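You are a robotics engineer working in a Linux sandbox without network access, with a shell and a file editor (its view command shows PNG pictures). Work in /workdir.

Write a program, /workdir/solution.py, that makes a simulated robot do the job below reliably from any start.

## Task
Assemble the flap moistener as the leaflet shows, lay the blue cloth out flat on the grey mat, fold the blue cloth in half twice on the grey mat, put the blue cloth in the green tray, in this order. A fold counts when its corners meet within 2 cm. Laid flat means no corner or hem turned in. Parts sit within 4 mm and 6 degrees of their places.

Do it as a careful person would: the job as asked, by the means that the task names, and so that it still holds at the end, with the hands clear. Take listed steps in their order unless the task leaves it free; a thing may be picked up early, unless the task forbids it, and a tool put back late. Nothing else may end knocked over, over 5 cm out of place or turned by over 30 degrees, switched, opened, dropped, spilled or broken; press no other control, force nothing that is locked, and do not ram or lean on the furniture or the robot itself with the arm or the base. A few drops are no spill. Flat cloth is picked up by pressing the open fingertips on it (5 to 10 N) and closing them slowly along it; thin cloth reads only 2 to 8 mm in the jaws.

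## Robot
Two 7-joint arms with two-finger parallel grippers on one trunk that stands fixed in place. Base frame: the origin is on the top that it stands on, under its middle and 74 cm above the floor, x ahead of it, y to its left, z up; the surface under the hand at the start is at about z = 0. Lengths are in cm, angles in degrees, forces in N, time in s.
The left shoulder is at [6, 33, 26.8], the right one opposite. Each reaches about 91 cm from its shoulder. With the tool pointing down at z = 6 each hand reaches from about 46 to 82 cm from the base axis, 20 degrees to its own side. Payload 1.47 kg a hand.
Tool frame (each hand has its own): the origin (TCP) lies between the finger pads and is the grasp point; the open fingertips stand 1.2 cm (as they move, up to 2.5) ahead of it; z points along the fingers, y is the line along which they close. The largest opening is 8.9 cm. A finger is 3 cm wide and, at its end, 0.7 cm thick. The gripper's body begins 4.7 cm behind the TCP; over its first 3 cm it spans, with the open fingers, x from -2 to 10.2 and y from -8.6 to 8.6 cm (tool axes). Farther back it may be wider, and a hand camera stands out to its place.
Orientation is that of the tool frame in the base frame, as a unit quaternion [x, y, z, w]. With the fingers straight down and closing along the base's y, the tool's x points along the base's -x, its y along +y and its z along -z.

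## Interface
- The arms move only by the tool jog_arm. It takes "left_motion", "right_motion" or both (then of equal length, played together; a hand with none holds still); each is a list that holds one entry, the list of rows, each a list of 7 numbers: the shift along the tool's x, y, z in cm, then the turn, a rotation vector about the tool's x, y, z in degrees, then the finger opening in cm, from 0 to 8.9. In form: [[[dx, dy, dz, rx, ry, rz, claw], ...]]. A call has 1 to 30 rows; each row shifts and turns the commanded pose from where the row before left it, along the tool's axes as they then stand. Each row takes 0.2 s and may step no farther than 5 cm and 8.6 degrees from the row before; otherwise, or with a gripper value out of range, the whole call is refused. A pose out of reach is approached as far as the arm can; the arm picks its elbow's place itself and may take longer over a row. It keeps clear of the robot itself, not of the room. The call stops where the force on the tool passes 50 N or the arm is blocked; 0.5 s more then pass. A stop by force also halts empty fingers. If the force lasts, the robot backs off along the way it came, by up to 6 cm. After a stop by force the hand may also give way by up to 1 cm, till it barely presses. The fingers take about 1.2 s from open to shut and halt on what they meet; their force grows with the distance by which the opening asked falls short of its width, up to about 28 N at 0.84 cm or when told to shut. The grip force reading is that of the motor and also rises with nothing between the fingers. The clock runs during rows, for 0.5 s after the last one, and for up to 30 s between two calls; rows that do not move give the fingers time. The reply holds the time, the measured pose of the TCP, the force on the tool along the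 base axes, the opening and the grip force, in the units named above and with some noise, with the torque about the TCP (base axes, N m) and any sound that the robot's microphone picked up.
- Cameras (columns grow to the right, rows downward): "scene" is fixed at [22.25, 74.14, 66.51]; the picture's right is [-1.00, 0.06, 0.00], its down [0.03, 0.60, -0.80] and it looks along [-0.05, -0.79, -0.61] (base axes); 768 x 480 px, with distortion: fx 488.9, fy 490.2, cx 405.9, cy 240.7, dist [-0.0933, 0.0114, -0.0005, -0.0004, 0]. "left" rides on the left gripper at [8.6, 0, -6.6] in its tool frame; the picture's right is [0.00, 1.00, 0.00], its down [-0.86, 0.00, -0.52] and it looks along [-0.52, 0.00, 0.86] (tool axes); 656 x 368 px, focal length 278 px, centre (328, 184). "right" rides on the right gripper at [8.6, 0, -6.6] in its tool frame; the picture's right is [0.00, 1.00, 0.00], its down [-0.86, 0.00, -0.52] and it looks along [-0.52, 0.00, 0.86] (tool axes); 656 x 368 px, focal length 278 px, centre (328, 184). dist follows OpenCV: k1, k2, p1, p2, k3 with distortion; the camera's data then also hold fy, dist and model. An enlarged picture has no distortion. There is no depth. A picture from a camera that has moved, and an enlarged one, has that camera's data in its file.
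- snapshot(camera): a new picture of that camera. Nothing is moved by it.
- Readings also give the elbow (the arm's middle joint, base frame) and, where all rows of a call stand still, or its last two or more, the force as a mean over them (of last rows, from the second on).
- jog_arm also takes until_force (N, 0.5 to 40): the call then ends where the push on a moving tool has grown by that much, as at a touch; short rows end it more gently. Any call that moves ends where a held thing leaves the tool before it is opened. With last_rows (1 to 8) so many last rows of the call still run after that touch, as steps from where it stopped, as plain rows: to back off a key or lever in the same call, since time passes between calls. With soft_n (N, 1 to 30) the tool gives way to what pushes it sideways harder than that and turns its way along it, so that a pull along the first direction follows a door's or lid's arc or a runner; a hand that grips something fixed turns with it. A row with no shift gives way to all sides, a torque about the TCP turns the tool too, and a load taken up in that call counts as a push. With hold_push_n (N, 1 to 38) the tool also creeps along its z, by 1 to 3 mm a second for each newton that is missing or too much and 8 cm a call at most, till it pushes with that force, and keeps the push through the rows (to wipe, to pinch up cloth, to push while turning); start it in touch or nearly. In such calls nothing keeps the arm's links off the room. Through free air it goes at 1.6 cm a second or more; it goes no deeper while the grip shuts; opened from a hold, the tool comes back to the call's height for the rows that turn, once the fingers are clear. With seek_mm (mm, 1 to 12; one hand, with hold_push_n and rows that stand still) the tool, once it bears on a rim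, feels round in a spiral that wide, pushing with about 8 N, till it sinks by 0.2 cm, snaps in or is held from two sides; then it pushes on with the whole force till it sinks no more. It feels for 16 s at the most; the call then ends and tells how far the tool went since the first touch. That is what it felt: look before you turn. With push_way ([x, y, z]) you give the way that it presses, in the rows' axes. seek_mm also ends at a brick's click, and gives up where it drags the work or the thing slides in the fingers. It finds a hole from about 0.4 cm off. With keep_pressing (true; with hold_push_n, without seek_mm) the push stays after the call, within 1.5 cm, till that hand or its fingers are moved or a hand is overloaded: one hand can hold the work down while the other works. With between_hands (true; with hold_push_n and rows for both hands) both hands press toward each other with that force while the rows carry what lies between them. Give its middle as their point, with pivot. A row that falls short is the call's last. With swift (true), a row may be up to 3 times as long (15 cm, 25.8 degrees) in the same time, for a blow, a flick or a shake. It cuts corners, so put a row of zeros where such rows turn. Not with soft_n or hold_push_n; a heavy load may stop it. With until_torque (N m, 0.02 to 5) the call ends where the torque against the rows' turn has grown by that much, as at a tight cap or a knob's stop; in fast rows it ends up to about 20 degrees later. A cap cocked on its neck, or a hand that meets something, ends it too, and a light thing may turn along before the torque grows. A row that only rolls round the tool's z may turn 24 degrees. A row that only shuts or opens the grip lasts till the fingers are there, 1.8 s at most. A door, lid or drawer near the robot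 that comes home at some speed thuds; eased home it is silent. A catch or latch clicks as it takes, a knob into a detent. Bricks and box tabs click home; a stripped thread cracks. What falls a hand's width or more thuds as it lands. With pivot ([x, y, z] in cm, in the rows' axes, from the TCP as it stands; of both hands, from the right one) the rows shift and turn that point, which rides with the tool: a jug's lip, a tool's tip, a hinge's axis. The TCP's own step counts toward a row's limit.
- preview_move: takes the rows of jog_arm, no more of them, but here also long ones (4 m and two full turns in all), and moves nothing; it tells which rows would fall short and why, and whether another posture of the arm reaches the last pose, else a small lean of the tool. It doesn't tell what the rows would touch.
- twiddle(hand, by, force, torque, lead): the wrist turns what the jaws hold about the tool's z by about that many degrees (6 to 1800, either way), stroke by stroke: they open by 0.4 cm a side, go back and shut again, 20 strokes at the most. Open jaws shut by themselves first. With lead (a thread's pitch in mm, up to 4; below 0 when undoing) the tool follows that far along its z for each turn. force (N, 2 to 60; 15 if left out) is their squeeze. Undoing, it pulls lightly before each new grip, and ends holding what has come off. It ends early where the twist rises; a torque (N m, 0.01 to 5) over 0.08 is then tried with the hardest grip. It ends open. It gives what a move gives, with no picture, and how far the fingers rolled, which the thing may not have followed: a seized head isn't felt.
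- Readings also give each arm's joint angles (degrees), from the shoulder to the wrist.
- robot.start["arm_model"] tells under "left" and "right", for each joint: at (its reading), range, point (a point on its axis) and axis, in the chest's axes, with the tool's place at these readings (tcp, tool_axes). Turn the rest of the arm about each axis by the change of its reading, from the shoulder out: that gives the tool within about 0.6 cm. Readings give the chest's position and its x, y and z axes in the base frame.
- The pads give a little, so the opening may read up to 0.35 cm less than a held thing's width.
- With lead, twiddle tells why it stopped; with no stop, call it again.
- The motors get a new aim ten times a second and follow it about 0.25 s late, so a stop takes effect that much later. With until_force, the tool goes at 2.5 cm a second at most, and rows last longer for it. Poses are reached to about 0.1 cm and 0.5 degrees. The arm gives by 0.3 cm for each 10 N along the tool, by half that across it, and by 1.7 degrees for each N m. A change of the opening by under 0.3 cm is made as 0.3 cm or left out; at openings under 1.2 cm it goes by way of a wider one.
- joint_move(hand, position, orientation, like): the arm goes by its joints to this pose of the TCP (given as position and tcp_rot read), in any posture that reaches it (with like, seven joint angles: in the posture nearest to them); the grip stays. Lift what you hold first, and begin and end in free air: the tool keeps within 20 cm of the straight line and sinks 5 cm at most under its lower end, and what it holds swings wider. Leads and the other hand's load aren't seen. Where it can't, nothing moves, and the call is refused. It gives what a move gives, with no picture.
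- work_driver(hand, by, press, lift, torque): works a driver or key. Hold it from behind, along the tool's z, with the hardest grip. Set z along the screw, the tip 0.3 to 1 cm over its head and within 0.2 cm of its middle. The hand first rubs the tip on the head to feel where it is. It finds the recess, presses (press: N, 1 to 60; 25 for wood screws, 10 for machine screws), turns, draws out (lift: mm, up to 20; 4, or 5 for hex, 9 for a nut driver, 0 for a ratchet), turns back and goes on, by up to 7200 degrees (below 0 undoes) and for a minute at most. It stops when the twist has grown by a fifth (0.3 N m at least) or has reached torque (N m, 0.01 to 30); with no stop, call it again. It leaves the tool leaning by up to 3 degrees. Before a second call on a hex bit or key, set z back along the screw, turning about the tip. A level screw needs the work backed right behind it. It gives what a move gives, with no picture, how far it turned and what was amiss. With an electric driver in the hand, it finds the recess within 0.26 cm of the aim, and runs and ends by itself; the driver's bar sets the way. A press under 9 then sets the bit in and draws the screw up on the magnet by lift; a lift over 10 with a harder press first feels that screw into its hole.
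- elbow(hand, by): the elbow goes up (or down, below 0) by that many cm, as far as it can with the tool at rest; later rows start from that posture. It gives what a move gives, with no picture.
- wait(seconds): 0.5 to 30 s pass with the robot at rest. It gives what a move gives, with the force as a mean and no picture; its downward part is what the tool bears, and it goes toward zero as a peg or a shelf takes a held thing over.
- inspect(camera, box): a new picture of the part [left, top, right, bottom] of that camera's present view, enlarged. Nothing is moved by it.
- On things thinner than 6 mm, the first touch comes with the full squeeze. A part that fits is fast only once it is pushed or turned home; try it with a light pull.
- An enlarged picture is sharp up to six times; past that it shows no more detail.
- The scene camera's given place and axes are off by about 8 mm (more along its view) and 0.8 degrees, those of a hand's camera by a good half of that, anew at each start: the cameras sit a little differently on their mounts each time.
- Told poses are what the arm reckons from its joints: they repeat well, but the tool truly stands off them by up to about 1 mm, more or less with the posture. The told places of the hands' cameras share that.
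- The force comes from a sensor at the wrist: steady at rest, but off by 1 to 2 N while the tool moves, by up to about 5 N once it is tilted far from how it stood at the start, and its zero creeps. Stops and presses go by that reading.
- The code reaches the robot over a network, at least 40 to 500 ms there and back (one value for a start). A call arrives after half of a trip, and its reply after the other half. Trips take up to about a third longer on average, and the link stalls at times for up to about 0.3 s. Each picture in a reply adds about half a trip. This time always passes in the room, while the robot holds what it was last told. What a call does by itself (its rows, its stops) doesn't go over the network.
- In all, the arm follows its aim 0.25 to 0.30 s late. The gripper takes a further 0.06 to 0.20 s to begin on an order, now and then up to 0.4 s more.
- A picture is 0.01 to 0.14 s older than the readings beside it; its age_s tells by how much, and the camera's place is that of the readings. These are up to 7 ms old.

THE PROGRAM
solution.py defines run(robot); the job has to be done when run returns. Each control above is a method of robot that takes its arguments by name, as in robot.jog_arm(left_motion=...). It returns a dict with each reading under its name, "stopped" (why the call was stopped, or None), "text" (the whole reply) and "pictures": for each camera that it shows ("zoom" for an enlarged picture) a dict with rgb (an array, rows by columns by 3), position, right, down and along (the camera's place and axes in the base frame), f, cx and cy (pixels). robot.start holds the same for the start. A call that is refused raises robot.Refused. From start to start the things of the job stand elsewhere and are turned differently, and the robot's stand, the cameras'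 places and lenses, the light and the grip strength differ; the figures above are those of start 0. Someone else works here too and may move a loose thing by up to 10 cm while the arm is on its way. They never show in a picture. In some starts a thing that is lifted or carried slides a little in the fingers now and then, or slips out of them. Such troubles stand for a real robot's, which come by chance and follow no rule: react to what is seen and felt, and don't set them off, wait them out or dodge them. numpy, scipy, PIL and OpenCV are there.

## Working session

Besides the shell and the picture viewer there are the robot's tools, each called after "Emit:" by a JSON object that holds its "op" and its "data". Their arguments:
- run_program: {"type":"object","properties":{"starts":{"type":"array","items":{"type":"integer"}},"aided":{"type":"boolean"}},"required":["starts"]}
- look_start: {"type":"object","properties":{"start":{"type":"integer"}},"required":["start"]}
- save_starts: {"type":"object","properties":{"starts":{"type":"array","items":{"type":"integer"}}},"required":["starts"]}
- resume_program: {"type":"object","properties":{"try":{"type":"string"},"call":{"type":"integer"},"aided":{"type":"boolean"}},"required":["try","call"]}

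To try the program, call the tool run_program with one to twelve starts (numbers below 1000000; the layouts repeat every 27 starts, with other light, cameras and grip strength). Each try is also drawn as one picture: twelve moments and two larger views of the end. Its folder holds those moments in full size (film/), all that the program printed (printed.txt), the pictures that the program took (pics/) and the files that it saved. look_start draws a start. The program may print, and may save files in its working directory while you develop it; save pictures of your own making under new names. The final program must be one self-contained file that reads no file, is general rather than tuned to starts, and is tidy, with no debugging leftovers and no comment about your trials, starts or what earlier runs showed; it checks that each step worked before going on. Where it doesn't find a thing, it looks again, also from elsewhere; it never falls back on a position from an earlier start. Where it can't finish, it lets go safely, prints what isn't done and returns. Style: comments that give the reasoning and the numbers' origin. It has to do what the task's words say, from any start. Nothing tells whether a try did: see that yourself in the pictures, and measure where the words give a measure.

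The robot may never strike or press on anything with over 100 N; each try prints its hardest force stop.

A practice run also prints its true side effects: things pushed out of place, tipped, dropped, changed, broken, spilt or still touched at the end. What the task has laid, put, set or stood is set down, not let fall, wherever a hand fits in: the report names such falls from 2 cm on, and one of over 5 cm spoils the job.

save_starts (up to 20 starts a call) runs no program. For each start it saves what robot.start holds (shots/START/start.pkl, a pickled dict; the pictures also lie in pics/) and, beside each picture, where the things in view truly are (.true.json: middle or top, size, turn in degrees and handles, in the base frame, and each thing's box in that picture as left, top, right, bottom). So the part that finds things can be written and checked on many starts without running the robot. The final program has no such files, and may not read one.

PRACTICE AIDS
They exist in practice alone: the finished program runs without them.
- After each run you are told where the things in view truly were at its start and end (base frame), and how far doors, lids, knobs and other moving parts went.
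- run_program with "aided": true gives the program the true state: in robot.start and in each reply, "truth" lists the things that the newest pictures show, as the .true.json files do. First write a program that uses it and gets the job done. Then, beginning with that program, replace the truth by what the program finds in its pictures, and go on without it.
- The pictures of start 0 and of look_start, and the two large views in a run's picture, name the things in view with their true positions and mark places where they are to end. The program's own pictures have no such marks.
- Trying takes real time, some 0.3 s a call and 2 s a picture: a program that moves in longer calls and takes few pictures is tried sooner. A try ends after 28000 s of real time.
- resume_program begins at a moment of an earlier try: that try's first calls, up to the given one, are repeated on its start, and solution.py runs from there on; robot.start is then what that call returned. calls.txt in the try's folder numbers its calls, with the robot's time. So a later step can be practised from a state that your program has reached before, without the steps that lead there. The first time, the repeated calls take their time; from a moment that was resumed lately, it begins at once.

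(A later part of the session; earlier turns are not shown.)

Emit:
{"op": "run_program", "data": {"starts": [0,2,13,25,32,47], "aided": true}}

```text
start 0: the program ran to its end; ended at 430 s after 154 calls; force stops 0; side effects: none; picture: runs/019_start0/film.png
truly, at the start (base frame, cm): moistener foot middle [4.8, -13.0, 0.8], turned -59.0 degrees; blue well middle [19.0, -33.0, 2.6], turned -69.0 degrees; felt wick middle [42.0, -31.9, 0.9], turned -134.0 degrees; white roller middle [28.2, -31.8, 2.2], turned 1.0 degrees; steel collar middle [34.0, -18.2, 0.6], turned -23.0 degrees; blue cloth middle [29.0, 13.5, 2.4], its own corners [[24.6, 15.4, 0.1], [26.5, 2.8, 0.3], [25.1, 12.8, 6.0], [27.4, 24.1, 0.1]], 23% lying open; green tray top [24.7, -52.2, 0.4], turned -89.0 degrees; green tray middle [24.7, -52.2, 1.1], turned -89.0 degrees; moistener leaflet middle [62.2, -27.9, 13.3], turned -101.0 degrees; roller chock middle [28.4, -31.8, 0.6], turned -89.0 degrees; light switch rocker middle [77.3, -66.0, 45.3], turned to 7.0 degrees (shut -7.0, open 7.0)
truly, at the end (base frame, cm): moistener foot middle [4.8, -13.0, 0.8], turned -59.0 degrees; blue well middle [19.0, -33.0, 2.6], turned -69.0 degrees; felt wick middle [42.0, -31.9, 0.9], turned -134.0 degrees; white roller middle [28.2, -31.8, 2.2], turned 1.0 degrees; steel collar middle [34.0, -18.2, 0.6], turned -23.0 degrees; blue cloth middle [29.0, 13.5, 2.4], its own corners [[24.6, 15.4, 0.1], [26.5, 2.8, 0.3], [25.1, 12.8, 6.0], [27.4, 24.1, 0.1]], 23% lying open; grey mat top [28.3, 9.0, 0.0], turned -90.0 degrees; green tray top [24.7, -52.2, 0.4], turned -89.0 degrees; roller chock middle [28.4, -31.8, 0.6], turned -89.0 degrees; green tray middle [24.7,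 -52.2, 1.1], turned -89.0 degrees; moistener leaflet middle [62.2, -27.9, 13.3], turned -101.0 degrees
truly, parts that move: light switch rocker turns from -7 (shut) to 7 (open) degrees: 7 at the start, 7 to 7 on the way, 7 at the end
well: an arm cannot reach its aim
well: an arm cannot reach its aim
well: an arm cannot reach its aim
well: an arm cannot reach its aim
well: an arm cannot reach its aim
well: an arm cannot reach its aim
well: an arm cannot reach its aim
EXC Trouble('the well is not in its place')

start 2: the program ran to its end; ended at 177 s after 113 calls; force stops 0; side effects: none; picture: runs/019_start2/film.png
truly, at the start (base frame, cm): moistener foot middle [27.2, -5.6, 0.8], turned -102.0 degrees; blue well middle [13.4, -9.4, 2.6], turned -169.0 degrees; felt wick middle [44.9, -14.4, 0.9], turned 135.0 degrees; white roller middle [22.8, -19.8, 2.2], turned 7.0 degrees; steel collar middle [42.2, -2.9, 0.6], turned 50.0 degrees; blue cloth middle [22.9, 27.0, 2.3], its own corners [[18.5, 28.2, 0.1], [20.4, 15.8, 0.2], [19.0, 28.8, 5.5], [19.7, 36.5, 0.1]], 26% lying open; grey mat top [28.3, 24.0, 0.0], turned -90.0 degrees; green tray top [24.9, -39.0, 0.4], turned -96.0 degrees; moistener leaflet middle [62.9, -13.5, 13.3], turned -86.0 degrees; roller chock middle [23.0, -19.8, 0.6], turned -84.0 degrees; green tray middle [24.9, -39.0, 1.1], turned -96.0 degrees
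truly, at the end (base frame, cm): moistener foot middle [27.2, -5.6, 0.8], turned -102.0 degrees; blue well middle [27.3, -5.5, 3.6], turned -102.0 degrees; white roller middle [27.3, -5.5, 5.2], turned -11.0 degrees; steel collar middle [27.3, -5.6, 6.0], turned 78.0 degrees; blue cloth middle [22.9, 27.0, 2.3], its own corners [[18.5, 28.2, 0.1], [20.4, 15.8, 0.2], [19.0, 28.8, 5.5], [19.7, 36.5, 0.1]], 26% lying open; grey mat top [28.3, 24.0, 0.0], turned -90.0 degrees; green tray top [24.9, -39.0, 0.4], turned -96.0 degrees; roller chock middle [23.0, -19.8, 0.6], turned -84.0 degrees; moistener leaflet middle [62.9, -13.5, 13.3], turned -86.0 degrees; green tray middle [24.9, -39.0, 1.1], turned -96.0 degrees
built

start 13: the program ran to its end; ended at 476 s after 174 calls; force stops 0; side effects: none; picture: runs/019_start13/film.png
truly, at the start (base frame, cm): moistener foot middle [11.2, -6.9, 0.8], turned -97.0 degrees; blue well middle [21.1, -21.2, 2.6], turned -96.0 degrees; felt wick middle [6.6, -19.4, 0.9], turned 94.0 degrees; white roller middle [28.4, -27.7, 2.2], turned -5.0 degrees; steel collar middle [36.2, -7.3, 0.6], turned 14.0 degrees; blue cloth middle [25.8, 22.7, 2.3], its own corners [[21.4, 24.4, 0.4], [24.5, 12.3, 0.2], [22.0, 21.9, 4.5], [22.3, 32.1, 0.1]], 22% lying open; grey mat top [28.3, 19.0, 0.0], turned -90.0 degrees; green tray top [34.4, -45.7, 0.4], turned -90.0 degrees; green tray middle [34.4, -45.7, 1.1], turned -90.0 degrees; roller chock middle [28.6, -27.7, 0.6], turned -96.0 degrees; moistener leaflet middle [63.9, -14.8, 13.3], turned -88.0 degrees
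truly, at the end (base frame, cm): moistener foot middle [11.2, -6.9, 0.8], turned -97.0 degrees; blue well middle [11.2, -6.8, 3.6], turned 83.0 degrees; felt wick middle [6.6, -19.4, 0.9], turned 94.0 degrees; white roller middle [28.4, -27.8, 2.2], turned -5.0 degrees; steel collar middle [36.2, -7.3, 0.6], turned 14.0 degrees; blue cloth middle [25.8, 22.7, 2.3], its own corners [[21.4, 24.4, 0.4], [24.5, 12.3, 0.2], [22.0, 21.9, 4.5], [22.3, 32.1, 0.1]], 22% lying open; grey mat top [28.3, 19.0, 0.0], turned -90.0 degrees; green tray top [34.4, -45.7, 0.4], turned -90.0 degrees; roller chock middle [28.6, -27.8, 0.6], turned -96.0 degrees; green tray middle [34.4, -45.7, 1.1], turned -90.0 degrees
well: no hand gets a view of [11. -7.  1.]
well: an arm cannot reach its aim
wick: an arm cannot reach its aim
wick: stopped in row 18 (left hand): the arm was blocked (arm near the other arm)
wick: stopped in row 18 (left hand): the arm was blocked (arm near the other arm)
wick: stopped in row 20 (left hand): the arm was blocked (arm near the other arm)
wick: stopped in row 20 (left hand): the arm was blocked (arm near the other arm)
wick: stopped in row 20 (left hand): the arm was blocked (arm near the other arm)
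wick: stopped in row 20 (left hand): the arm was blocked (arm near the other arm)
EXC Trouble('the wick is not in its place')

start 25: the program ran to its end; ended at 199 s after 119 calls; force stops 0; side effects: none; picture: runs/019_start25/film.png
truly, at the start (base frame, cm): moistener foot middle [23.8, -44.1, 0.8], turned 54.0 degrees; blue well middle [31.5, -54.8, 2.6], turned -67.0 degrees; felt wick middle [45.6, -31.4, 0.9], turned -71.0 degrees; white roller middle [37.6, -43.3, 2.2], turned 44.0 degrees; steel collar middle [38.4, -23.3, 0.6], turned 145.0 degrees; blue cloth middle [13.2, -4.5, 2.5], its own corners [[8.8, -6.1, 1.1], [19.1, -13.9, 0.2], [9.7, -8.0, 5.4], [5.7, 4.1, 0.1]], 23% lying open; grey mat top [13.6, -9.0, 0.0], turned -45.0 degrees; green tray top [58.4, -51.5, 0.4], turned -40.0 degrees; moistener leaflet middle [63.9, -9.8, 13.3], turned -47.0 degrees
truly, at the end (base frame, cm): moistener foot middle [23.8, -44.1, 0.8], turned 54.0 degrees; blue well middle [23.9, -44.1, 3.6], turned 54.0 degrees; white roller middle [23.8, -44.1, 5.2], turned -35.0 degrees; steel collar middle [23.8, -44.2, 6.0], turned -126.0 degrees; blue cloth middle [13.2, -4.5, 2.5], its own corners [[8.8, -6.1, 1.1], [19.1, -13.9, 0.2], [9.7, -8.0, 5.4], [5.7, 4.1, 0.1]], 23% lying open; green tray top [58.4, -51.5, 0.4], turned -40.0 degrees; roller chock middle [37.7, -43.2, 0.6], turned -47.0 degrees; green tray middle [58.4, -51.5, 1.1], turned -40.0 degrees
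built

start 32: the program ran to its end; ended at 165 s after 114 calls; force stops 0; side effects: none; picture: runs/019_start32/film.png
truly, at the start (base frame, cm): moistener foot middle [26.2, -7.3, 0.8], turned -179.0 degrees; blue well middle [2.9, -14.0, 2.6], turned 49.0 degrees; felt wick middle [38.6, -19.2, 0.9], turned -36.0 degrees; white roller middle [18.2, -21.0, 2.2], turned 0.0 degrees; steel collar middle [40.1, -7.5, 0.6], turned -83.0 degrees; blue cloth middle [28.6, 22.8, 2.3], its own corners [[25.7, 25.3, 0.1], [28.1, 12.7, 0.9], [26.0, 23.3, 5.3], [24.8, 31.8, 0.1]], 22% lying open; grey mat top [28.3, 19.0, 0.0], turned -90.0 degrees; green tray top [28.0, -43.8, 0.4], turned -89.0 degrees; moistener leaflet middle [58.1, -16.3, 13.3], turned -89.0 degrees; roller chock middle [18.3, -21.0, 0.6], turned -91.0 degrees; green tray middle [28.0, -43.8, 1.1], turned -89.0 degrees
truly, at the end (base frame, cm): moistener foot middle [26.2, -7.3, 0.8], turned -179.0 degrees; blue well middle [26.2, -7.3, 3.6], turned -179.0 degrees; white roller middle [26.2, -7.3, 5.2], turned 91.0 degrees; steel collar middle [26.3, -7.3, 6.0], turned 1.0 degrees; blue cloth middle [28.6, 22.8, 2.3], its own corners [[25.7, 25.3, 0.1], [28.1, 12.7, 0.9], [26.0, 23.3, 5.3], [24.8, 31.8, 0.1]], 22% lying open; grey mat top [28.3, 19.0, 0.0], turned -90.0 degrees; green tray top [28.0, -43.8, 0.4], turned -89.0 degrees; roller chock middle [18.3, -21.0, 0.6], turned -90.0 degrees; moistener leaflet middle [58.1, -16.3, 13.3], turned -89.0 degrees; green tray middle [28.0, -43.8, 1.1], turned -89.0 degrees
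built

start 47: the program ran to its end; ended at 289 s after 165 calls; force stops 0; side effects: none; picture: runs/019_start47/film.png
truly, at the start (base frame, cm): moistener foot middle [16.2, -2.3, 0.8], turned 66.0 degrees; blue well middle [20.2, -18.7, 2.6], turned -66.0 degrees; felt wick middle [42.0, -7.3, 0.9], turned -39.0 degrees; white roller middle [42.8, -18.8, 2.2], turned 34.0 degrees; steel collar middle [32.2, -4.3, 0.6], turned -10.0 degrees; blue cloth middle [31.3, 26.6, 2.1], its own corners [[28.0, 27.6, 0.1], [31.1, 15.6, 0.2], [28.5, 27.5, 4.7], [28.5, 38.4, 0.2]], 27% lying open; grey mat top [28.3, 24.0, 0.0], turned -90.0 degrees; green tray top [31.8, -38.0, 0.4], turned -89.0 degrees; roller chock middle [43.0, -18.7, 0.6], turned -56.0 degrees; moistener leaflet middle [59.5, -15.5, 13.3], turned -93.0 degrees; green tray middle [31.8, -38.0, 1.1], turned -89.0 degrees
truly, at the end (base frame, cm): moistener foot middle [16.2, -2.3, 0.8], turned 66.0 degrees; blue well middle [16.2, -2.4, 3.6], turned -114.0 degrees; white roller middle [16.2, -2.4, 5.2], turned -24.0 degrees; steel collar middle [16.7, -2.5, 6.3], turned -115.0 degrees; blue cloth middle [31.3, 26.6, 2.1], its own corners [[28.0, 27.6, 0.1], [31.1, 15.6, 0.2], [28.5, 27.5, 4.7], [28.5, 38.4, 0.2]], 27% lying open; grey mat top [28.3, 24.0, 0.0], turned -90.0 degrees; green tray top [31.8, -38.0, 0.4], turned -89.0 degrees; green tray middle [31.8, -38.0, 1.1], turned -89.0 degrees; roller chock middle [43.0, -18.7, 0.6], turned -57.0 degrees; moistener leaflet middle [59.5, -15.5, 13.3], turned -93.0 degrees
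collar: the jaws did not shut on the collar
EXC Trouble('the collar is not to be found')
```

```bash
cd /workdir; wc -l src/*.py dev/*.py
```

```text
   119 src/a_head.py
   169 src/b_arm.py
   295 src/c_robot.py
   143 src/d_camera.py
   181 src/e_room.py
    43 src/f_cloth_see.py
    74 src/g_pair.py
   351 src/h_parts.py
   411 src/i_assemble.py
     1 dev/capdef.py
    22 dev/capfit.py
    35 dev/caps.py
    14 dev/chk.py
    10 dev/chk2.py
     7 dev/chk3.py
    71 dev/devlib.py
    38 dev/exp1.py
    16 dev/exp10.py
    11 dev/exp11.py
    66 dev/exp2.py
    29 dev/exp3.py
    59 dev/exp4.py
    78 dev/exp5.py
    61 dev/exp5lib.py
    21 dev/exp6.py
    11 dev/exp7.py
    59 dev/exp7lib.py
    11 dev/exp8.py
    37 dev/exp9.py
    33 dev/expcommon.py
    12 dev/firsts.py
    17 dev/geo.py
    10 dev/hangs.py
    88 dev/lib0.py
    15 dev/mont.py
    15 dev/rect.py
     5 dev/sheet.py
    20 dev/show.py
    29 dev/t_feas.py
    14 dev/t_fit.py
    15 dev/t_ik.py
    17 dev/t_parts.py
    19 dev/t_room.py
    11 dev/t_room2.py
     1 dev/tail.py
    38 dev/tops.py
  2802 total
```

```bash
cd /workdir; cat src/a_head.py src/b_arm.py
```

```text
"""Assemble the flap moistener, lay the blue cloth flat, fold it twice and put it in the tray.

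Lengths are in cm, angles in degrees and forces in N, all in the robot's base frame.
"""
import itertools

import cv2
import numpy as np
from scipy import ndimage, optimize
from scipy.spatial.transform import Rotation

UP = np.array([0.0, 0.0, 1.0])
HANDS = ("left", "right")


class Trouble(Exception):
    """A step did not go as planned; the caller looks again and tries anew, or gives up."""


# ---------------------------------------------------------------------------------------------
# Small geometry
# ---------------------------------------------------------------------------------------------

def unit(v):
    v = np.asarray(v, float)
    return v / max(np.linalg.norm(v), 1e-9)


def dist(a, b):
    return float(np.linalg.norm(np.asarray(a, float) - np.asarray(b, float)))


def wrap(angle, period=360.0):
    return (angle + period / 2) % period - period / 2


def heading(v):
    return float(np.degrees(np.arctan2(v[1], v[0])))


def way(angle):
    """The level unit vector with this heading."""
    return np.array([np.cos(np.radians(angle)), np.sin(np.radians(angle))])


def at(xy, z):
    return np.array([xy[0], xy[1], z], float)


def turn(axis, angle):
    """The matrix of a turn about a unit axis."""
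    x, y, z = axis
    k = np.array([[0, -z, y], [z, 0, -x], [-y, x, 0]])
    angle = np.radians(angle)
    return np.eye(3) + np.sin(angle) * k + (1 - np.cos(angle)) * k @ k


def rotvec(matrix):
    return Rotation.from_matrix(matrix).as_rotvec(degrees=True)


def from_rotvec(vector):
    return Rotation.from_rotvec(vector, degrees=True).as_matrix()


def hand_down(side, pitch=0.0, roll=0.0):
    """Tool axes with the fingers down and the hand's camera standing out toward heading `side`.

    A positive pitch swings the fingertips toward the camera's side, a positive roll swings
    them toward the tool's -y.
    """
    flip = np.diag([1.0, -1.0, -1.0])
    return turn(UP, side) @ flip @ turn((0, 1, 0), pitch) @ turn((1, 0, 0), roll)


def side_of(r):
    """The heading toward which the camera of a hand with these axes stands out."""
    return heading(r[:2, 0] + np.array([-r[1, 1], r[0, 1]]))


class Box:
    """An upright box that the arms keep away from."""

    def __init__(self, xy, yaw, length, width, top, bottom=0.0):
        self.centre = at(xy, (top + bottom) / 2)
        self.axes = turn(UP, yaw)
        self.half = np.array([length, width, top - bottom]) / 2

    def distance(self, points):
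        d = np.abs((points - self.centre) @ self.axes) - self.half
        return np.linalg.norm(np.maximum(d, 0), axis=1) + np.minimum(d.max(axis=1), 0)

    def corners(self):
        signs = np.array(list(itertools.product((-1, 1), repeat=3)))
        return self.centre + (signs * self.half) @ self.axes.T


class Wall:
    """The half space beyond an upright plane."""

    def __init__(self, xy, normal):
        self.xy, self.normal = np.asarray(xy, float), unit(normal)

    def distance(self, points):
        return (self.xy - points[:, :2]) @ self.normal


class Board(Box):
    """A box whose front (its own -y side) leans back from the foot: the leaflet on its stand."""

    LEAN = 29.6      # measured on the leaflet's print

    def distance(self, points):
        local = (points - self.centre) @ self.axes + self.half
        front = local[:, 2] * np.sin(np.radians(self.LEAN)) - local[:, 1] * np.cos(
            np.radians(self.LEAN))
        return np.maximum(super().distance(points), front)


# ---------------------------------------------------------------------------------------------
# The arms: kinematics, clearance and paths
# ---------------------------------------------------------------------------------------------

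FULL_OPEN = 8.9
CAMERA_AT = np.array([8.6, 0.0, -6.6])     # the hand's camera in tool axes, from the data sheet
CAMERA_LEAN = 31.2                         # it looks this far across the tool's z

# Capsules (link, from, to, radius) round the right arm stretched upward, from the foot of its
# first axis, fitted to its outline in the scene camera. The left arm is its mirror image.
LINK_SHAPES = [
    (0, (0, 0, 2), (0, 0, 16), 5.4), (1, (0, 0, 16), (0, 0, 27), 5.0),
    (2, (0, 0, 27), (0, 6.5, 27), 4.8), (2, (0, 6.5, 27), (0, 6.5, 37), 4.6),
    (2, (0, 6.5, 37), (0, 0, 41), 4.6), (3, (0, 0, 41), (0, 0, 50), 4.6),
    (3, (0, 0, 50), (5, 0, 56), 4.6), (4, (5, 0, 56), (5, -8, 56), 4.6),
    (4, (5, -8, 56), (-2.5, -7, 65), 4.4), (4, (-2.5, -7, 65), (-2.5, 0, 68), 4.4),
    (5, (-2.5, 0, 68), (-2.5, 0, 76), 4.2), (5, (-2.5, 0, 76), (-2.5, -6, 84), 3.2),
    (5, (-2.5, -6, 84), (-2.5, -6, 90), 3.4), (6, (-2.5, -2, 90), (-2.5, 2, 90), 4.2),
    (6, (-2.5, 0, 90), (-10, 0, 90), 4.2), (6, (-10, 0, 90), (-10, 0, 101), 4.2)]
# The camera mast between the arms: its foot, its bracket and its pole, measured likewise.
MAST_SHAPES = [((0, 0, 0), (0, 0, 6), 6.0), ((-8, 0, 11.5), (3.5, 0, 11.5), 3.8),
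               ((-1, 0, 14), (-18, 0, 80), 2.6)]


def beads(a, b, radius):
    """A capsule as a row of spheres (x, y, z, radius)."""
    count = int(np.ceil(dist(a, b) / radius)) + 1
    return np.c_[np.linspace(a, b, count), np.full(count, radius)]


def gap(a, b):
    """The least distance between two sets of spheres."""
    d = np.linalg.norm(a[:, None, :3] - b[None, :, :3], axis=2)
    return float((d - a[:, None, 3] - b[None, :, 3]).min())


MAST = np.vstack([beads(*shape) for shape in MAST_SHAPES])


def tip_lead(opening):
    """How far the fingertips stand ahead of the TCP.

    The fingers ride on 5.5 cm links: 1.2 cm when open, 2.5 cm at most, as touching the top
    confirms.
    """
    return 5.5 * np.sqrt(1 - ((opening - 1.807) / 11) ** 2) - 3.004


def hand_shape(opening):
    """Spheres round the gripper in tool axes: the fingers, and the rest with the camera.

    Measured with the other hand's camera: a pad is 4 cm long, a backing doubles its thickness
    from 0.9 cm behind the tip on, and then the links bow outward.
    """
    tip, half = tip_lead(opening), opening / 2
    fingers = [(x, s * (half + 0.36), tip - back, 0.38) for s in (-1, 1)
               for x in (-1.15, 0, 1.15) for back in (0.38, 2.0, 3.6)]
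    fingers += [(0, s * (half + 0.7), tip - back, 0.75) for s in (-1, 1) for back in (1.5, 3.0)]
    rest = [(0, s * y, z, r) for s in (-1, 1) for y, z, r in (
        (half + 1.0, tip - 5.0, 1.1), (half + 2.7, tip - 6.2, 1.0),
        (4.1 + 0.38 * opening, -4.4 - 0.28 * opening, 1.2), (3, -6.9, 2.4), (2, -9.5, 3.8))]
    rest += [(0, 0, -6.9, 2.4), (0, 0, -13, 4.0), (-4.5, 0, -10, 2.6), (8.4, 0, -6.9, 2.2),
             (5.5, 0, -9.5, 1.6)]
    return np.array(fingers), np.array(rest)


def finger_outlines(opening):
    """The corners of the pads, backings and links of both fingers, in tool axes."""
    tip, half = tip_lead(opening), opening / 2
    pieces = ((1.6, ((-0.1, -0.1), (0.85, -0.1), (-0.1, 4.2), (0.85, 4.2))),
              (0.95, ((0.5, 0.8), (1.55, 0.8), (0.5, 4.2), (1.55, 4.2))),
              (1.6, ((0.1, 3.9), (2.0, 3.9), (4.8, 6.3), (-1.0, 6.3))))
    return [np.array([(x, side * (half + out), tip - back) for x in (-width, width)
                      for out, back in profile]) for side in (-1, 1) for width, profile in pieces]


class Arm:
    """One arm's model and its present state."""

    def __init__(self, name, start):
        self.name = name
        model, chest = start["arm_model"][name], np.array(start["chest position"])
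        self.limits = np.array(model["range"])
        # Refer the told model to the posture with all joints at zero.
        self.points = np.array(model["point"]) + chest
        self.axes = np.array([unit(a) for a in model["axis"]])
        self.tcp = np.array(model["tcp"]) + chest
        self.tool = Rotation.from_matrix(np.array(model["tool_axes"]).T).as_matrix()
        self.tcp, self.tool, self.points, self.axes, _ = self.chain(-np.array(model["at"]))
        self.base = self.points[0, :2]
        self.mirror = np.sign(self.axes[0, 2])
        foot, flip = at(self.base, 0), np.array([1, self.mirror, 1])
        shapes = [(link, beads(foot + flip * a, foot + flip * b, r))
                  for link, a, b, r in LINK_SHAPES]
        self.link_of = np.concatenate([np.full(len(s), link) for link, s in shapes])
        self.shape = np.vstack([s for _, s in shapes])
        self.mount = np.zeros(6)
        self.busy = False
        self.read(start)
        self.aim_p, self.aim_r, self.claw = self.p, self.r, FULL_OPEN
        picture = start["pictures"][name]
        self.focal, self.frame = picture["f"], np.array(np.shape(picture["rgb"])[1::-1])

    def read(self, reply):
        name = self.name
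        self.p = np.array(reply[name + "_position"])
        self.r = Rotation.from_quat(reply[name + "_tcp_rot"]).as_matrix()
        self.q = np.array(reply[name + "_joint angles"])
        self.force = np.array(reply[name + "_wrist_force"])
        self.opening = reply[name + "_opening"]

    def tips(self):
        return self.p + self.r[:, 2] * tip_lead(self.opening)

    def frame_round(self, points):
        """The box of the camera's picture, in its own proportions, that holds these points."""
        local = ((points - self.p) @ self.r - CAMERA_AT) @ turn((0, 1, 0), -CAMERA_LEAN)
        pixels = np.c_[local[:, 1], -local[:, 0]] / local[:, 2:] * self.focal + self.frame / 2
        low, high = np.clip(pixels.min(axis=0) - 12, 0, None), pixels.max(axis=0) + 12
        size = self.frame * np.clip(((high - low) / self.frame).max(), 0.4, 1)
        corner = np.clip((low + high - size) / 2, 0, self.frame - size)
        return [int(v) for v in (*corner, *(corner + size))]

    def chain(self, q):
        """The tool's pose, the joints' points and axes, and each link's motion from zero."""
        r, t, points, axes, links = np.eye(3), np.zeros(3), [], [], []
        for point, axis, angle in zip(self.points, self.axes, q):
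            links.append((r, t))
            points.append(r @ point + t)
            axes.append(r @ axis)
            r = r @ turn(axis, angle)
            t = points[-1] - r @ point
        return r @ self.tcp + t, r @ self.tool, np.array(points), np.array(axes), links

    def follow(self, p, r, q):
        """Joint angles near q for this pose, with joint 3 (the elbow's swing) kept; or None."""
        q, free = np.array(q, float), [0, 1, 3, 4, 5, 6]
        for _ in range(40):
            now_p, now_r, points, axes, _ = self.chain(q)
            miss = np.r_[(p - now_p) / 30, np.radians(rotvec(r @ now_r.T))]
            if np.abs(miss).max() < 2e-3:
                inside = (q > self.limits[:, 0] + 3) & (q < self.limits[:, 1] - 1.5)
                return q if inside.all() else None
            jac = np.r_[np.cross(axes, now_p - points).T / 30, axes.T][:, free]
            step = jac.T @ np.linalg.solve(jac @ jac.T + 1e-3 * np.eye(6), miss)
            q[free] += np.degrees(step * min(1, 0.5 / np.abs(step).max()))
        return None

    def posture(self, p, r, swing=0.0):
        """The elbow-up posture for this pose, or None. Joint 7 is 0 with the camera outward."""
        wrist = p - 24.7 * r[:, 2]
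        outward = heading(wrist[:2] - self.base)
        q = [self.mirror * outward - swing, 0, swing, 110, 0, 70,
             np.clip(self.mirror * wrap(outward - side_of(r)), -165, 165)]
        return self.follow(np.asarray(p, float), r, q)

    def spheres(self, q, opening):
        """The links, the gripper's body and the fingers as spheres in the base frame."""
        p, r, _, _, links = self.chain(q)
        arm = self.shape.copy()
        for index, (link_r, link_t) in enumerate(links):
            own = self.link_of == index
            arm[own, :3] = arm[own, :3] @ link_r.T + link_t
        fingers, body = hand_shape(opening)
        for part in (fingers, body):
            part[:, :3] = part[:, :3] @ r.T + p
        return arm, body, fingers
```

```bash
cd /workdir; cat src/c_robot.py
```

```text
class Rig:
    """Both arms, with what is known of the things round them."""

    def __init__(self, robot):
        self.robot = robot
        self.arms = {name: Arm(name, robot.start) for name in HANDS}
        self.obstacles = {}

    def other(self, arm):
        return self.arms["left" if arm.name == "right" else "right"]

    # ---- clearance ----

    def clearance(self, arm, q, opening, skip=(), other=None, load=None):
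        """The least gap of the arm in posture q to the room, the mast, itself and `other`.

        `other` holds the other arm's spheres and `load` those of a held thing, in tool axes.
        Gaps to the robot count 1 cm less, as its own guard keeps about that margin.
        """
        if q is None:
            return -99.0
        links, body, fingers = arm.spheres(q, opening)
        hand = np.vstack([body, fingers])
        if load is not None:
            p, r = arm.chain(q)[:2]
            hand = np.vstack([hand, np.c_[load[:, :3] @ r.T + p, load[:, 3]]])
        moving = np.vstack([links[arm.link_of >= 2], hand])
        least = min(gap(moving, MAST), gap(hand, links[arm.link_of <= 3]),
                    gap(links[arm.link_of == 6], links[arm.link_of <= 2]) + 1.0) - 1.0
        if other is not None:
            least = min(least, gap(moving, other) - 1.0)
        least = min(least, float((body[:, 2] - body[:, 3]).min()) + 1.0)
        for name, thing in self.obstacles.items():
            if name not in skip:
                least = min(least, float((thing.distance(moving[:, :3]) - moving[:, 3]).min()))
        return least

    def bulk(self, arm, q=None, opening=None):
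        """All of an arm's spheres, as it stands or in posture q."""
        return np.vstack(arm.spheres(arm.q if q is None else q,
                                     arm.claw if opening is None else opening))

    def best_posture(self, arm, p, r, opening, skip=(), other=None, enough=2.5):
        """(clearance, posture) for a pose; the elbow swings aside only where that gains room."""
        best = (-99.0, None)
        for swing in (0, 30, -30, 55, -55):
            q = arm.posture(p, r, swing)
            room = self.clearance(arm, q, opening, skip, other)
            room = min(room, enough) - abs(swing) / 40 if swing else room
            if room > best[0]:
                best = (room, q)
            if best[0] >= enough - abs(swing) / 40 or (q is None and dist(p[:2], arm.base) > 30):
                break
        return best

    # ---- calls ----

    def take(self, reply):
        for arm in self.arms.values():
            arm.read(reply)
        return reply

    def jog(self, paths, **options):
        """Lead one or both hands through {arm: [(position, axes, opening), ...]}.

        Returns why the robot stopped, or None; raises Trouble where an arm fell short.
        """
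        count = max(len(path) for path in paths.values())
        for first in range(0, count, 30):
            motions = {}
            for arm, path in paths.items():
                rows = []
                for index in range(first, min(first + 30, count)):
                    p, r, claw = path[min(index, len(path) - 1)]
                    rows.append([*(arm.aim_r.T @ (p - arm.aim_p)).tolist(),
                                 *rotvec(arm.aim_r.T @ r).tolist(), float(claw)])
                    arm.aim_p, arm.aim_r, arm.claw = p, r, claw
                motions[arm.name + "_motion"] = [rows]
            reply = self.take(self.robot.jog_arm(**motions, **options))
            short = "out of reach" in reply["text"]
            for arm in paths:
                astray = dist(arm.aim_p, arm.p) > 0.7
                if short or astray or reply["stopped"] or "hold_push_n" in options:
                    arm.aim_p, arm.aim_r = arm.p, arm.r
            if reply["stopped"]:
                return reply["stopped"]
            if short and any(dist(arm.p, path[min(first + 29, len(path) - 1)][0]) > 0.7
                             for arm, path in paths.items()):
                raise Trouble("an arm cannot reach its aim")
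        return None

    @staticmethod
    def line(start, end, step=4.0, count=None):
        """Poses along the straight way between two (position, axes, opening)."""
        (p0, r0, c0), (p1, r1, c1) = start, end
        swing = rotvec(r0.T @ r1)
        count = count or int(max(1, np.ceil(dist(p0, p1) / step),
                                 np.ceil(np.linalg.norm(swing) / 8.0)))
        return [(p0 + (np.asarray(p1) - p0) * s, r0 @ from_rotvec(swing * s), c0 + (c1 - c0) * s)
                for s in np.arange(1, count + 1) / count]

    def move(self, arm, p=None, r=None, claw=None, step=4.0, **options):
        """Go straight to a pose; what is left out stays as it is."""
        claw = arm.claw if claw is None else claw
        end = (arm.aim_p if p is None else np.asarray(p, float),
               arm.aim_r if r is None else r, claw)
        return self.jog({arm: self.line((arm.aim_p, arm.aim_r, claw), end, step)}, **options)

    def move_both(self, stations, step=3.0, **options):
        """Lead hands in step through stations, each {arm: (position, axes, opening)}."""
        now = {arm: (arm.aim_p, arm.aim_r, arm.claw) for arm in stations[0]}
        paths = {arm: [] for arm in now}
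        for station in stations:
            count = max(len(self.line(now[arm], station[arm], step)) for arm in now)
            for arm in now:
                paths[arm] += self.line(now[arm], station[arm], count=count)
            now = station
        return self.jog(paths, **options)

    def settle(self, arm, p, r, within=0.03):
        """Trim the pose until the joints report it: a plain move may end 1 mm and 0.5 deg off."""
        for _ in range(3):
            if dist(arm.p, p) < within and np.linalg.norm(rotvec(arm.r.T @ r)) < 0.3:
                break
            arm.aim_p, arm.aim_r = arm.p, arm.r
            self.move(arm, p, r)

    def repose(self, arm, q):
        """Bring the arm into posture q by its joints."""
        p, r = arm.chain(q)[:2]
        try:
            self.take(self.robot.joint_move(
                hand=arm.name, position=p.tolist(), like=q.tolist(),
                orientation=Rotation.from_matrix(r).as_quat().tolist()))
        except self.robot.Refused as refusal:
            raise Trouble(f"the {arm.name} arm cannot change its posture: {refusal}") from None
        arm.aim_p, arm.aim_r = (p, r) if dist(p, arm.p) < 0.5 else (arm.p, arm.r)

    # ---- ways through the room ----

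    def sweep(self, arm, q0, q1):
        """Postures from q0 to q1, so close together that each is one row from the last."""
        count = 1
        while True:
            qs = np.linspace(q0, q1, count + 1)
            poses = [arm.chain(q)[:2] for q in qs]
            worst = max(max(dist(a[0], b[0]) / 4.2, np.linalg.norm(rotvec(a[1].T @ b[1])) / 7.8)
                        for a, b in zip(poses, poses[1:]))
            if worst <= 1:
                return list(qs[1:])
            count = max(count + 1, int(count * worst))

    def climb(self, arm, q, height):
        """Postures that take the tool straight up from q to this height, or None."""
        p, r = arm.chain(q)[:2]
        qs = [q]
        if height > p[2] + 0.2:
            for z in np.linspace(p[2], height, int(np.ceil((height - p[2]) / 4)) + 1)[1:]:
                qs.append(arm.follow(at(p, z), r, qs[-1]))
                if qs[-1] is None:
                    return None
        return qs

    def route(self, arm, goal, opening, other, skip=(), load=None):
        """Postures of the lowest safe way, up, across by the joints and down; or None."""
        def room(q):
            return self.clearance(arm, q, opening, skip, other, load)

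        start = arm.follow(arm.aim_p, arm.aim_r, arm.q)
        start = arm.q if start is None else start
        # Close to its ends the way may be as tight as they are.
        at_start, at_goal = min(room(start) - 0.5, 2.0), min(room(goal) - 0.5, 2.0)
        low = min(arm.p[2], arm.chain(goal)[0][2])
        best = (-1.5, None)
        for height in [low] + [h for h in (7, 9, 11, 14, 18, 24, 31, 38, 45) if h > low + 1]:
            rise, fall = self.climb(arm, start, height), self.climb(arm, goal, height)
            if rise is None or fall is None:
                continue
            upright = min(min(map(room, rise)) - at_start, min(map(room, fall)) - at_goal)
            for across in self.crossings(arm, rise[-1], fall[-1]):
                if min(arm.chain(q)[0][2] for q in across) < min(height - 1.0, 14):
                    continue
                spare = min(upright, min(map(room, across)) - max(min(at_start, at_goal), 1.0))
                if spare > best[0]:
                    best = (spare, rise[1:] + across + fall[-2::-1])
                if spare >= 0:
                    return best[1]
        return best[1]

    def crossings(self, arm, q0, q1):
        """Ways between two postures: direct, then bowed outward round the mast or the base."""
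        middle = (q0 + q1) / 2
        p, r = arm.chain(middle)[:2]
        p[2] = max(p[2], min(arm.chain(q)[0][2] for q in (q0, q1)))
        out = at(unit(p[:2] - arm.base), 0)
        for shift in (0 * out, 6 * out, -6 * out, 12 * out, np.array([12.0, 0, 0])):
            via = arm.follow(p + shift, r, middle)
            if via is not None:
                yield self.sweep(arm, q0, via) + self.sweep(arm, via, q1)

    def fixed_bulk(self, arm):
        """The spheres of an arm that others must go round: an idle arm makes way but its base."""
        return self.bulk(arm) if arm.busy else arm.shape[arm.link_of <= 1]

    def make_way(self, arm, spheres):
        """Swing an idle arm aside, unless it is well clear of these spheres already."""
        def moving(q):
            return self.bulk(arm, q)[np.count_nonzero(arm.link_of <= 2):]

        if arm.busy or gap(moving(arm.q), spheres) > 8:
            return
        other, parks = self.bulk(self.other(arm)), []
        for bearing, radius in itertools.product(range(-135, 136, 15), (30, 40)):
            pose = at(arm.base + radius * way(bearing), 36), hand_down(bearing)
            q = arm.posture(*pose)
            if self.clearance(arm, q, FULL_OPEN, (), other) > 3:
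                aside = min(gap(moving(q), spheres), 12)
                parks.append((aside - np.abs(q - arm.q)[:4].max() / 25, q, pose))
        for _, q, pose in sorted(parks, key=lambda park: -park[0])[:6]:
            postures = self.route(arm, q, arm.opening, other)
            if postures is not None:
                return self.drive(arm, postures, (*pose, arm.claw))
        raise Trouble(f"the {arm.name} arm cannot make way")

    def travel(self, arm, p, r, claw=None, skip=(), load=None, also_clear=None):
        """Take the hand to a pose anywhere, round the known obstacles and the other arm."""
        claw = arm.claw if claw is None else claw
        p, widest, other = np.asarray(p, float), max(claw, arm.opening), self.other(arm)
        goal = self.best_posture(arm, p, r, claw, skip, self.fixed_bulk(other))[1]
        postures = None if goal is None else self.route(
            arm, goal, widest, self.fixed_bulk(other), skip, load)
        if postures is not None and not other.busy:
            swept = [self.bulk(arm, q, widest) for q in postures[::-2]]
            self.make_way(other, np.vstack(swept + ([] if also_clear is None else [also_clear])))
            postures = self.route(arm, goal, widest, self.bulk(other), skip, load)
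        if postures is None:
            raise Trouble(f"the {arm.name} arm has no free way to {np.round(p)}")
        self.drive(arm, postures, (p, r, claw))

    def drive(self, arm, postures, end):
        path = [(*arm.chain(q)[:2], end[2]) for q in postures[:-1]] + [end]
        path = [pose for a, b in zip([(arm.aim_p, arm.aim_r, end[2])] + path, path)
                for pose in self.line(a, b, 4.8)]
        stopped = self.jog({arm: path})
        if stopped:
            raise Trouble(stopped)
        # The robot picks the elbow's place itself; bring it back where it has wandered.
        if abs(arm.q[2] - postures[-1][2]) > 28 and arm.p[2] > 12 and not arm.busy:
            try:
                self.repose(arm, postures[-1])
            except Trouble:
                pass

    # ---- looking ----

    def look(self, arm, points=None):
        """A view from this hand's camera; enlarged to these points, if any are given."""
        if points is None:
            picture = self.robot.snapshot(camera=arm.name)["pictures"][arm.name]
        else:
            box = arm.frame_round(points)
            picture = self.robot.inspect(camera=arm.name, box=box)["pictures"]["zoom"]
        own = arm.spheres(arm.q, arm.opening)[0][arm.link_of <= 4]
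        view = View(picture, arm, np.vstack([MAST, own, self.bulk(self.other(arm))]))
        if "leaflet" in self.obstacles:
            hide_leaflet(view, self.obstacles["leaflet"])
        return view

    def look_down(self, points, distance, enlarge=False, not_from=None):
        """Take an idle hand to where its camera shows these points well, and return its view."""
        middle, options = np.mean(points, axis=0), []
        for arm in [arm for arm in self.arms.values() if not arm.busy]:
            other = self.fixed_bulk(self.other(arm))
            for side, tilt in itertools.product(range(0, 360, 30), (5, 18, 31)):
                r = hand_down(side, CAMERA_LEAN - tilt)
                eye = middle - distance * (r @ turn((0, 1, 0), -CAMERA_LEAN))[:, 2]
                p = eye - r @ CAMERA_AT
                q = arm.posture(p, r)
                room = self.clearance(arm, q, FULL_OPEN, (), other)
                if room < 1.5 or (not_from is not None and dist(eye, not_from) < distance / 4):
                    continue
                sight = np.vstack([beads(eye + (x - eye) * 0.3, x + UP * 2, 1.5) for x in points])
                robot = np.vstack([MAST, other, self.bulk(arm, q)[:np.sum(arm.link_of <= 4)]])
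                score = (min(room, 3) + min(gap(sight, robot), 0) - tilt / 20
                         - np.abs(q - arm.q).max() / 80 - max(abs(q[6]) - 110, 0) / 30)
                options.append((score, arm, p, r, sight))
        for _, arm, p, r, sight in sorted(options, key=lambda option: -option[0])[:4]:
            try:
                self.travel(arm, p, r, FULL_OPEN, also_clear=sight)
                return self.look(arm, points if enlarge else None)
            except Trouble:
                continue
        raise Trouble(f"no hand gets a view of {np.round(middle)}")
```

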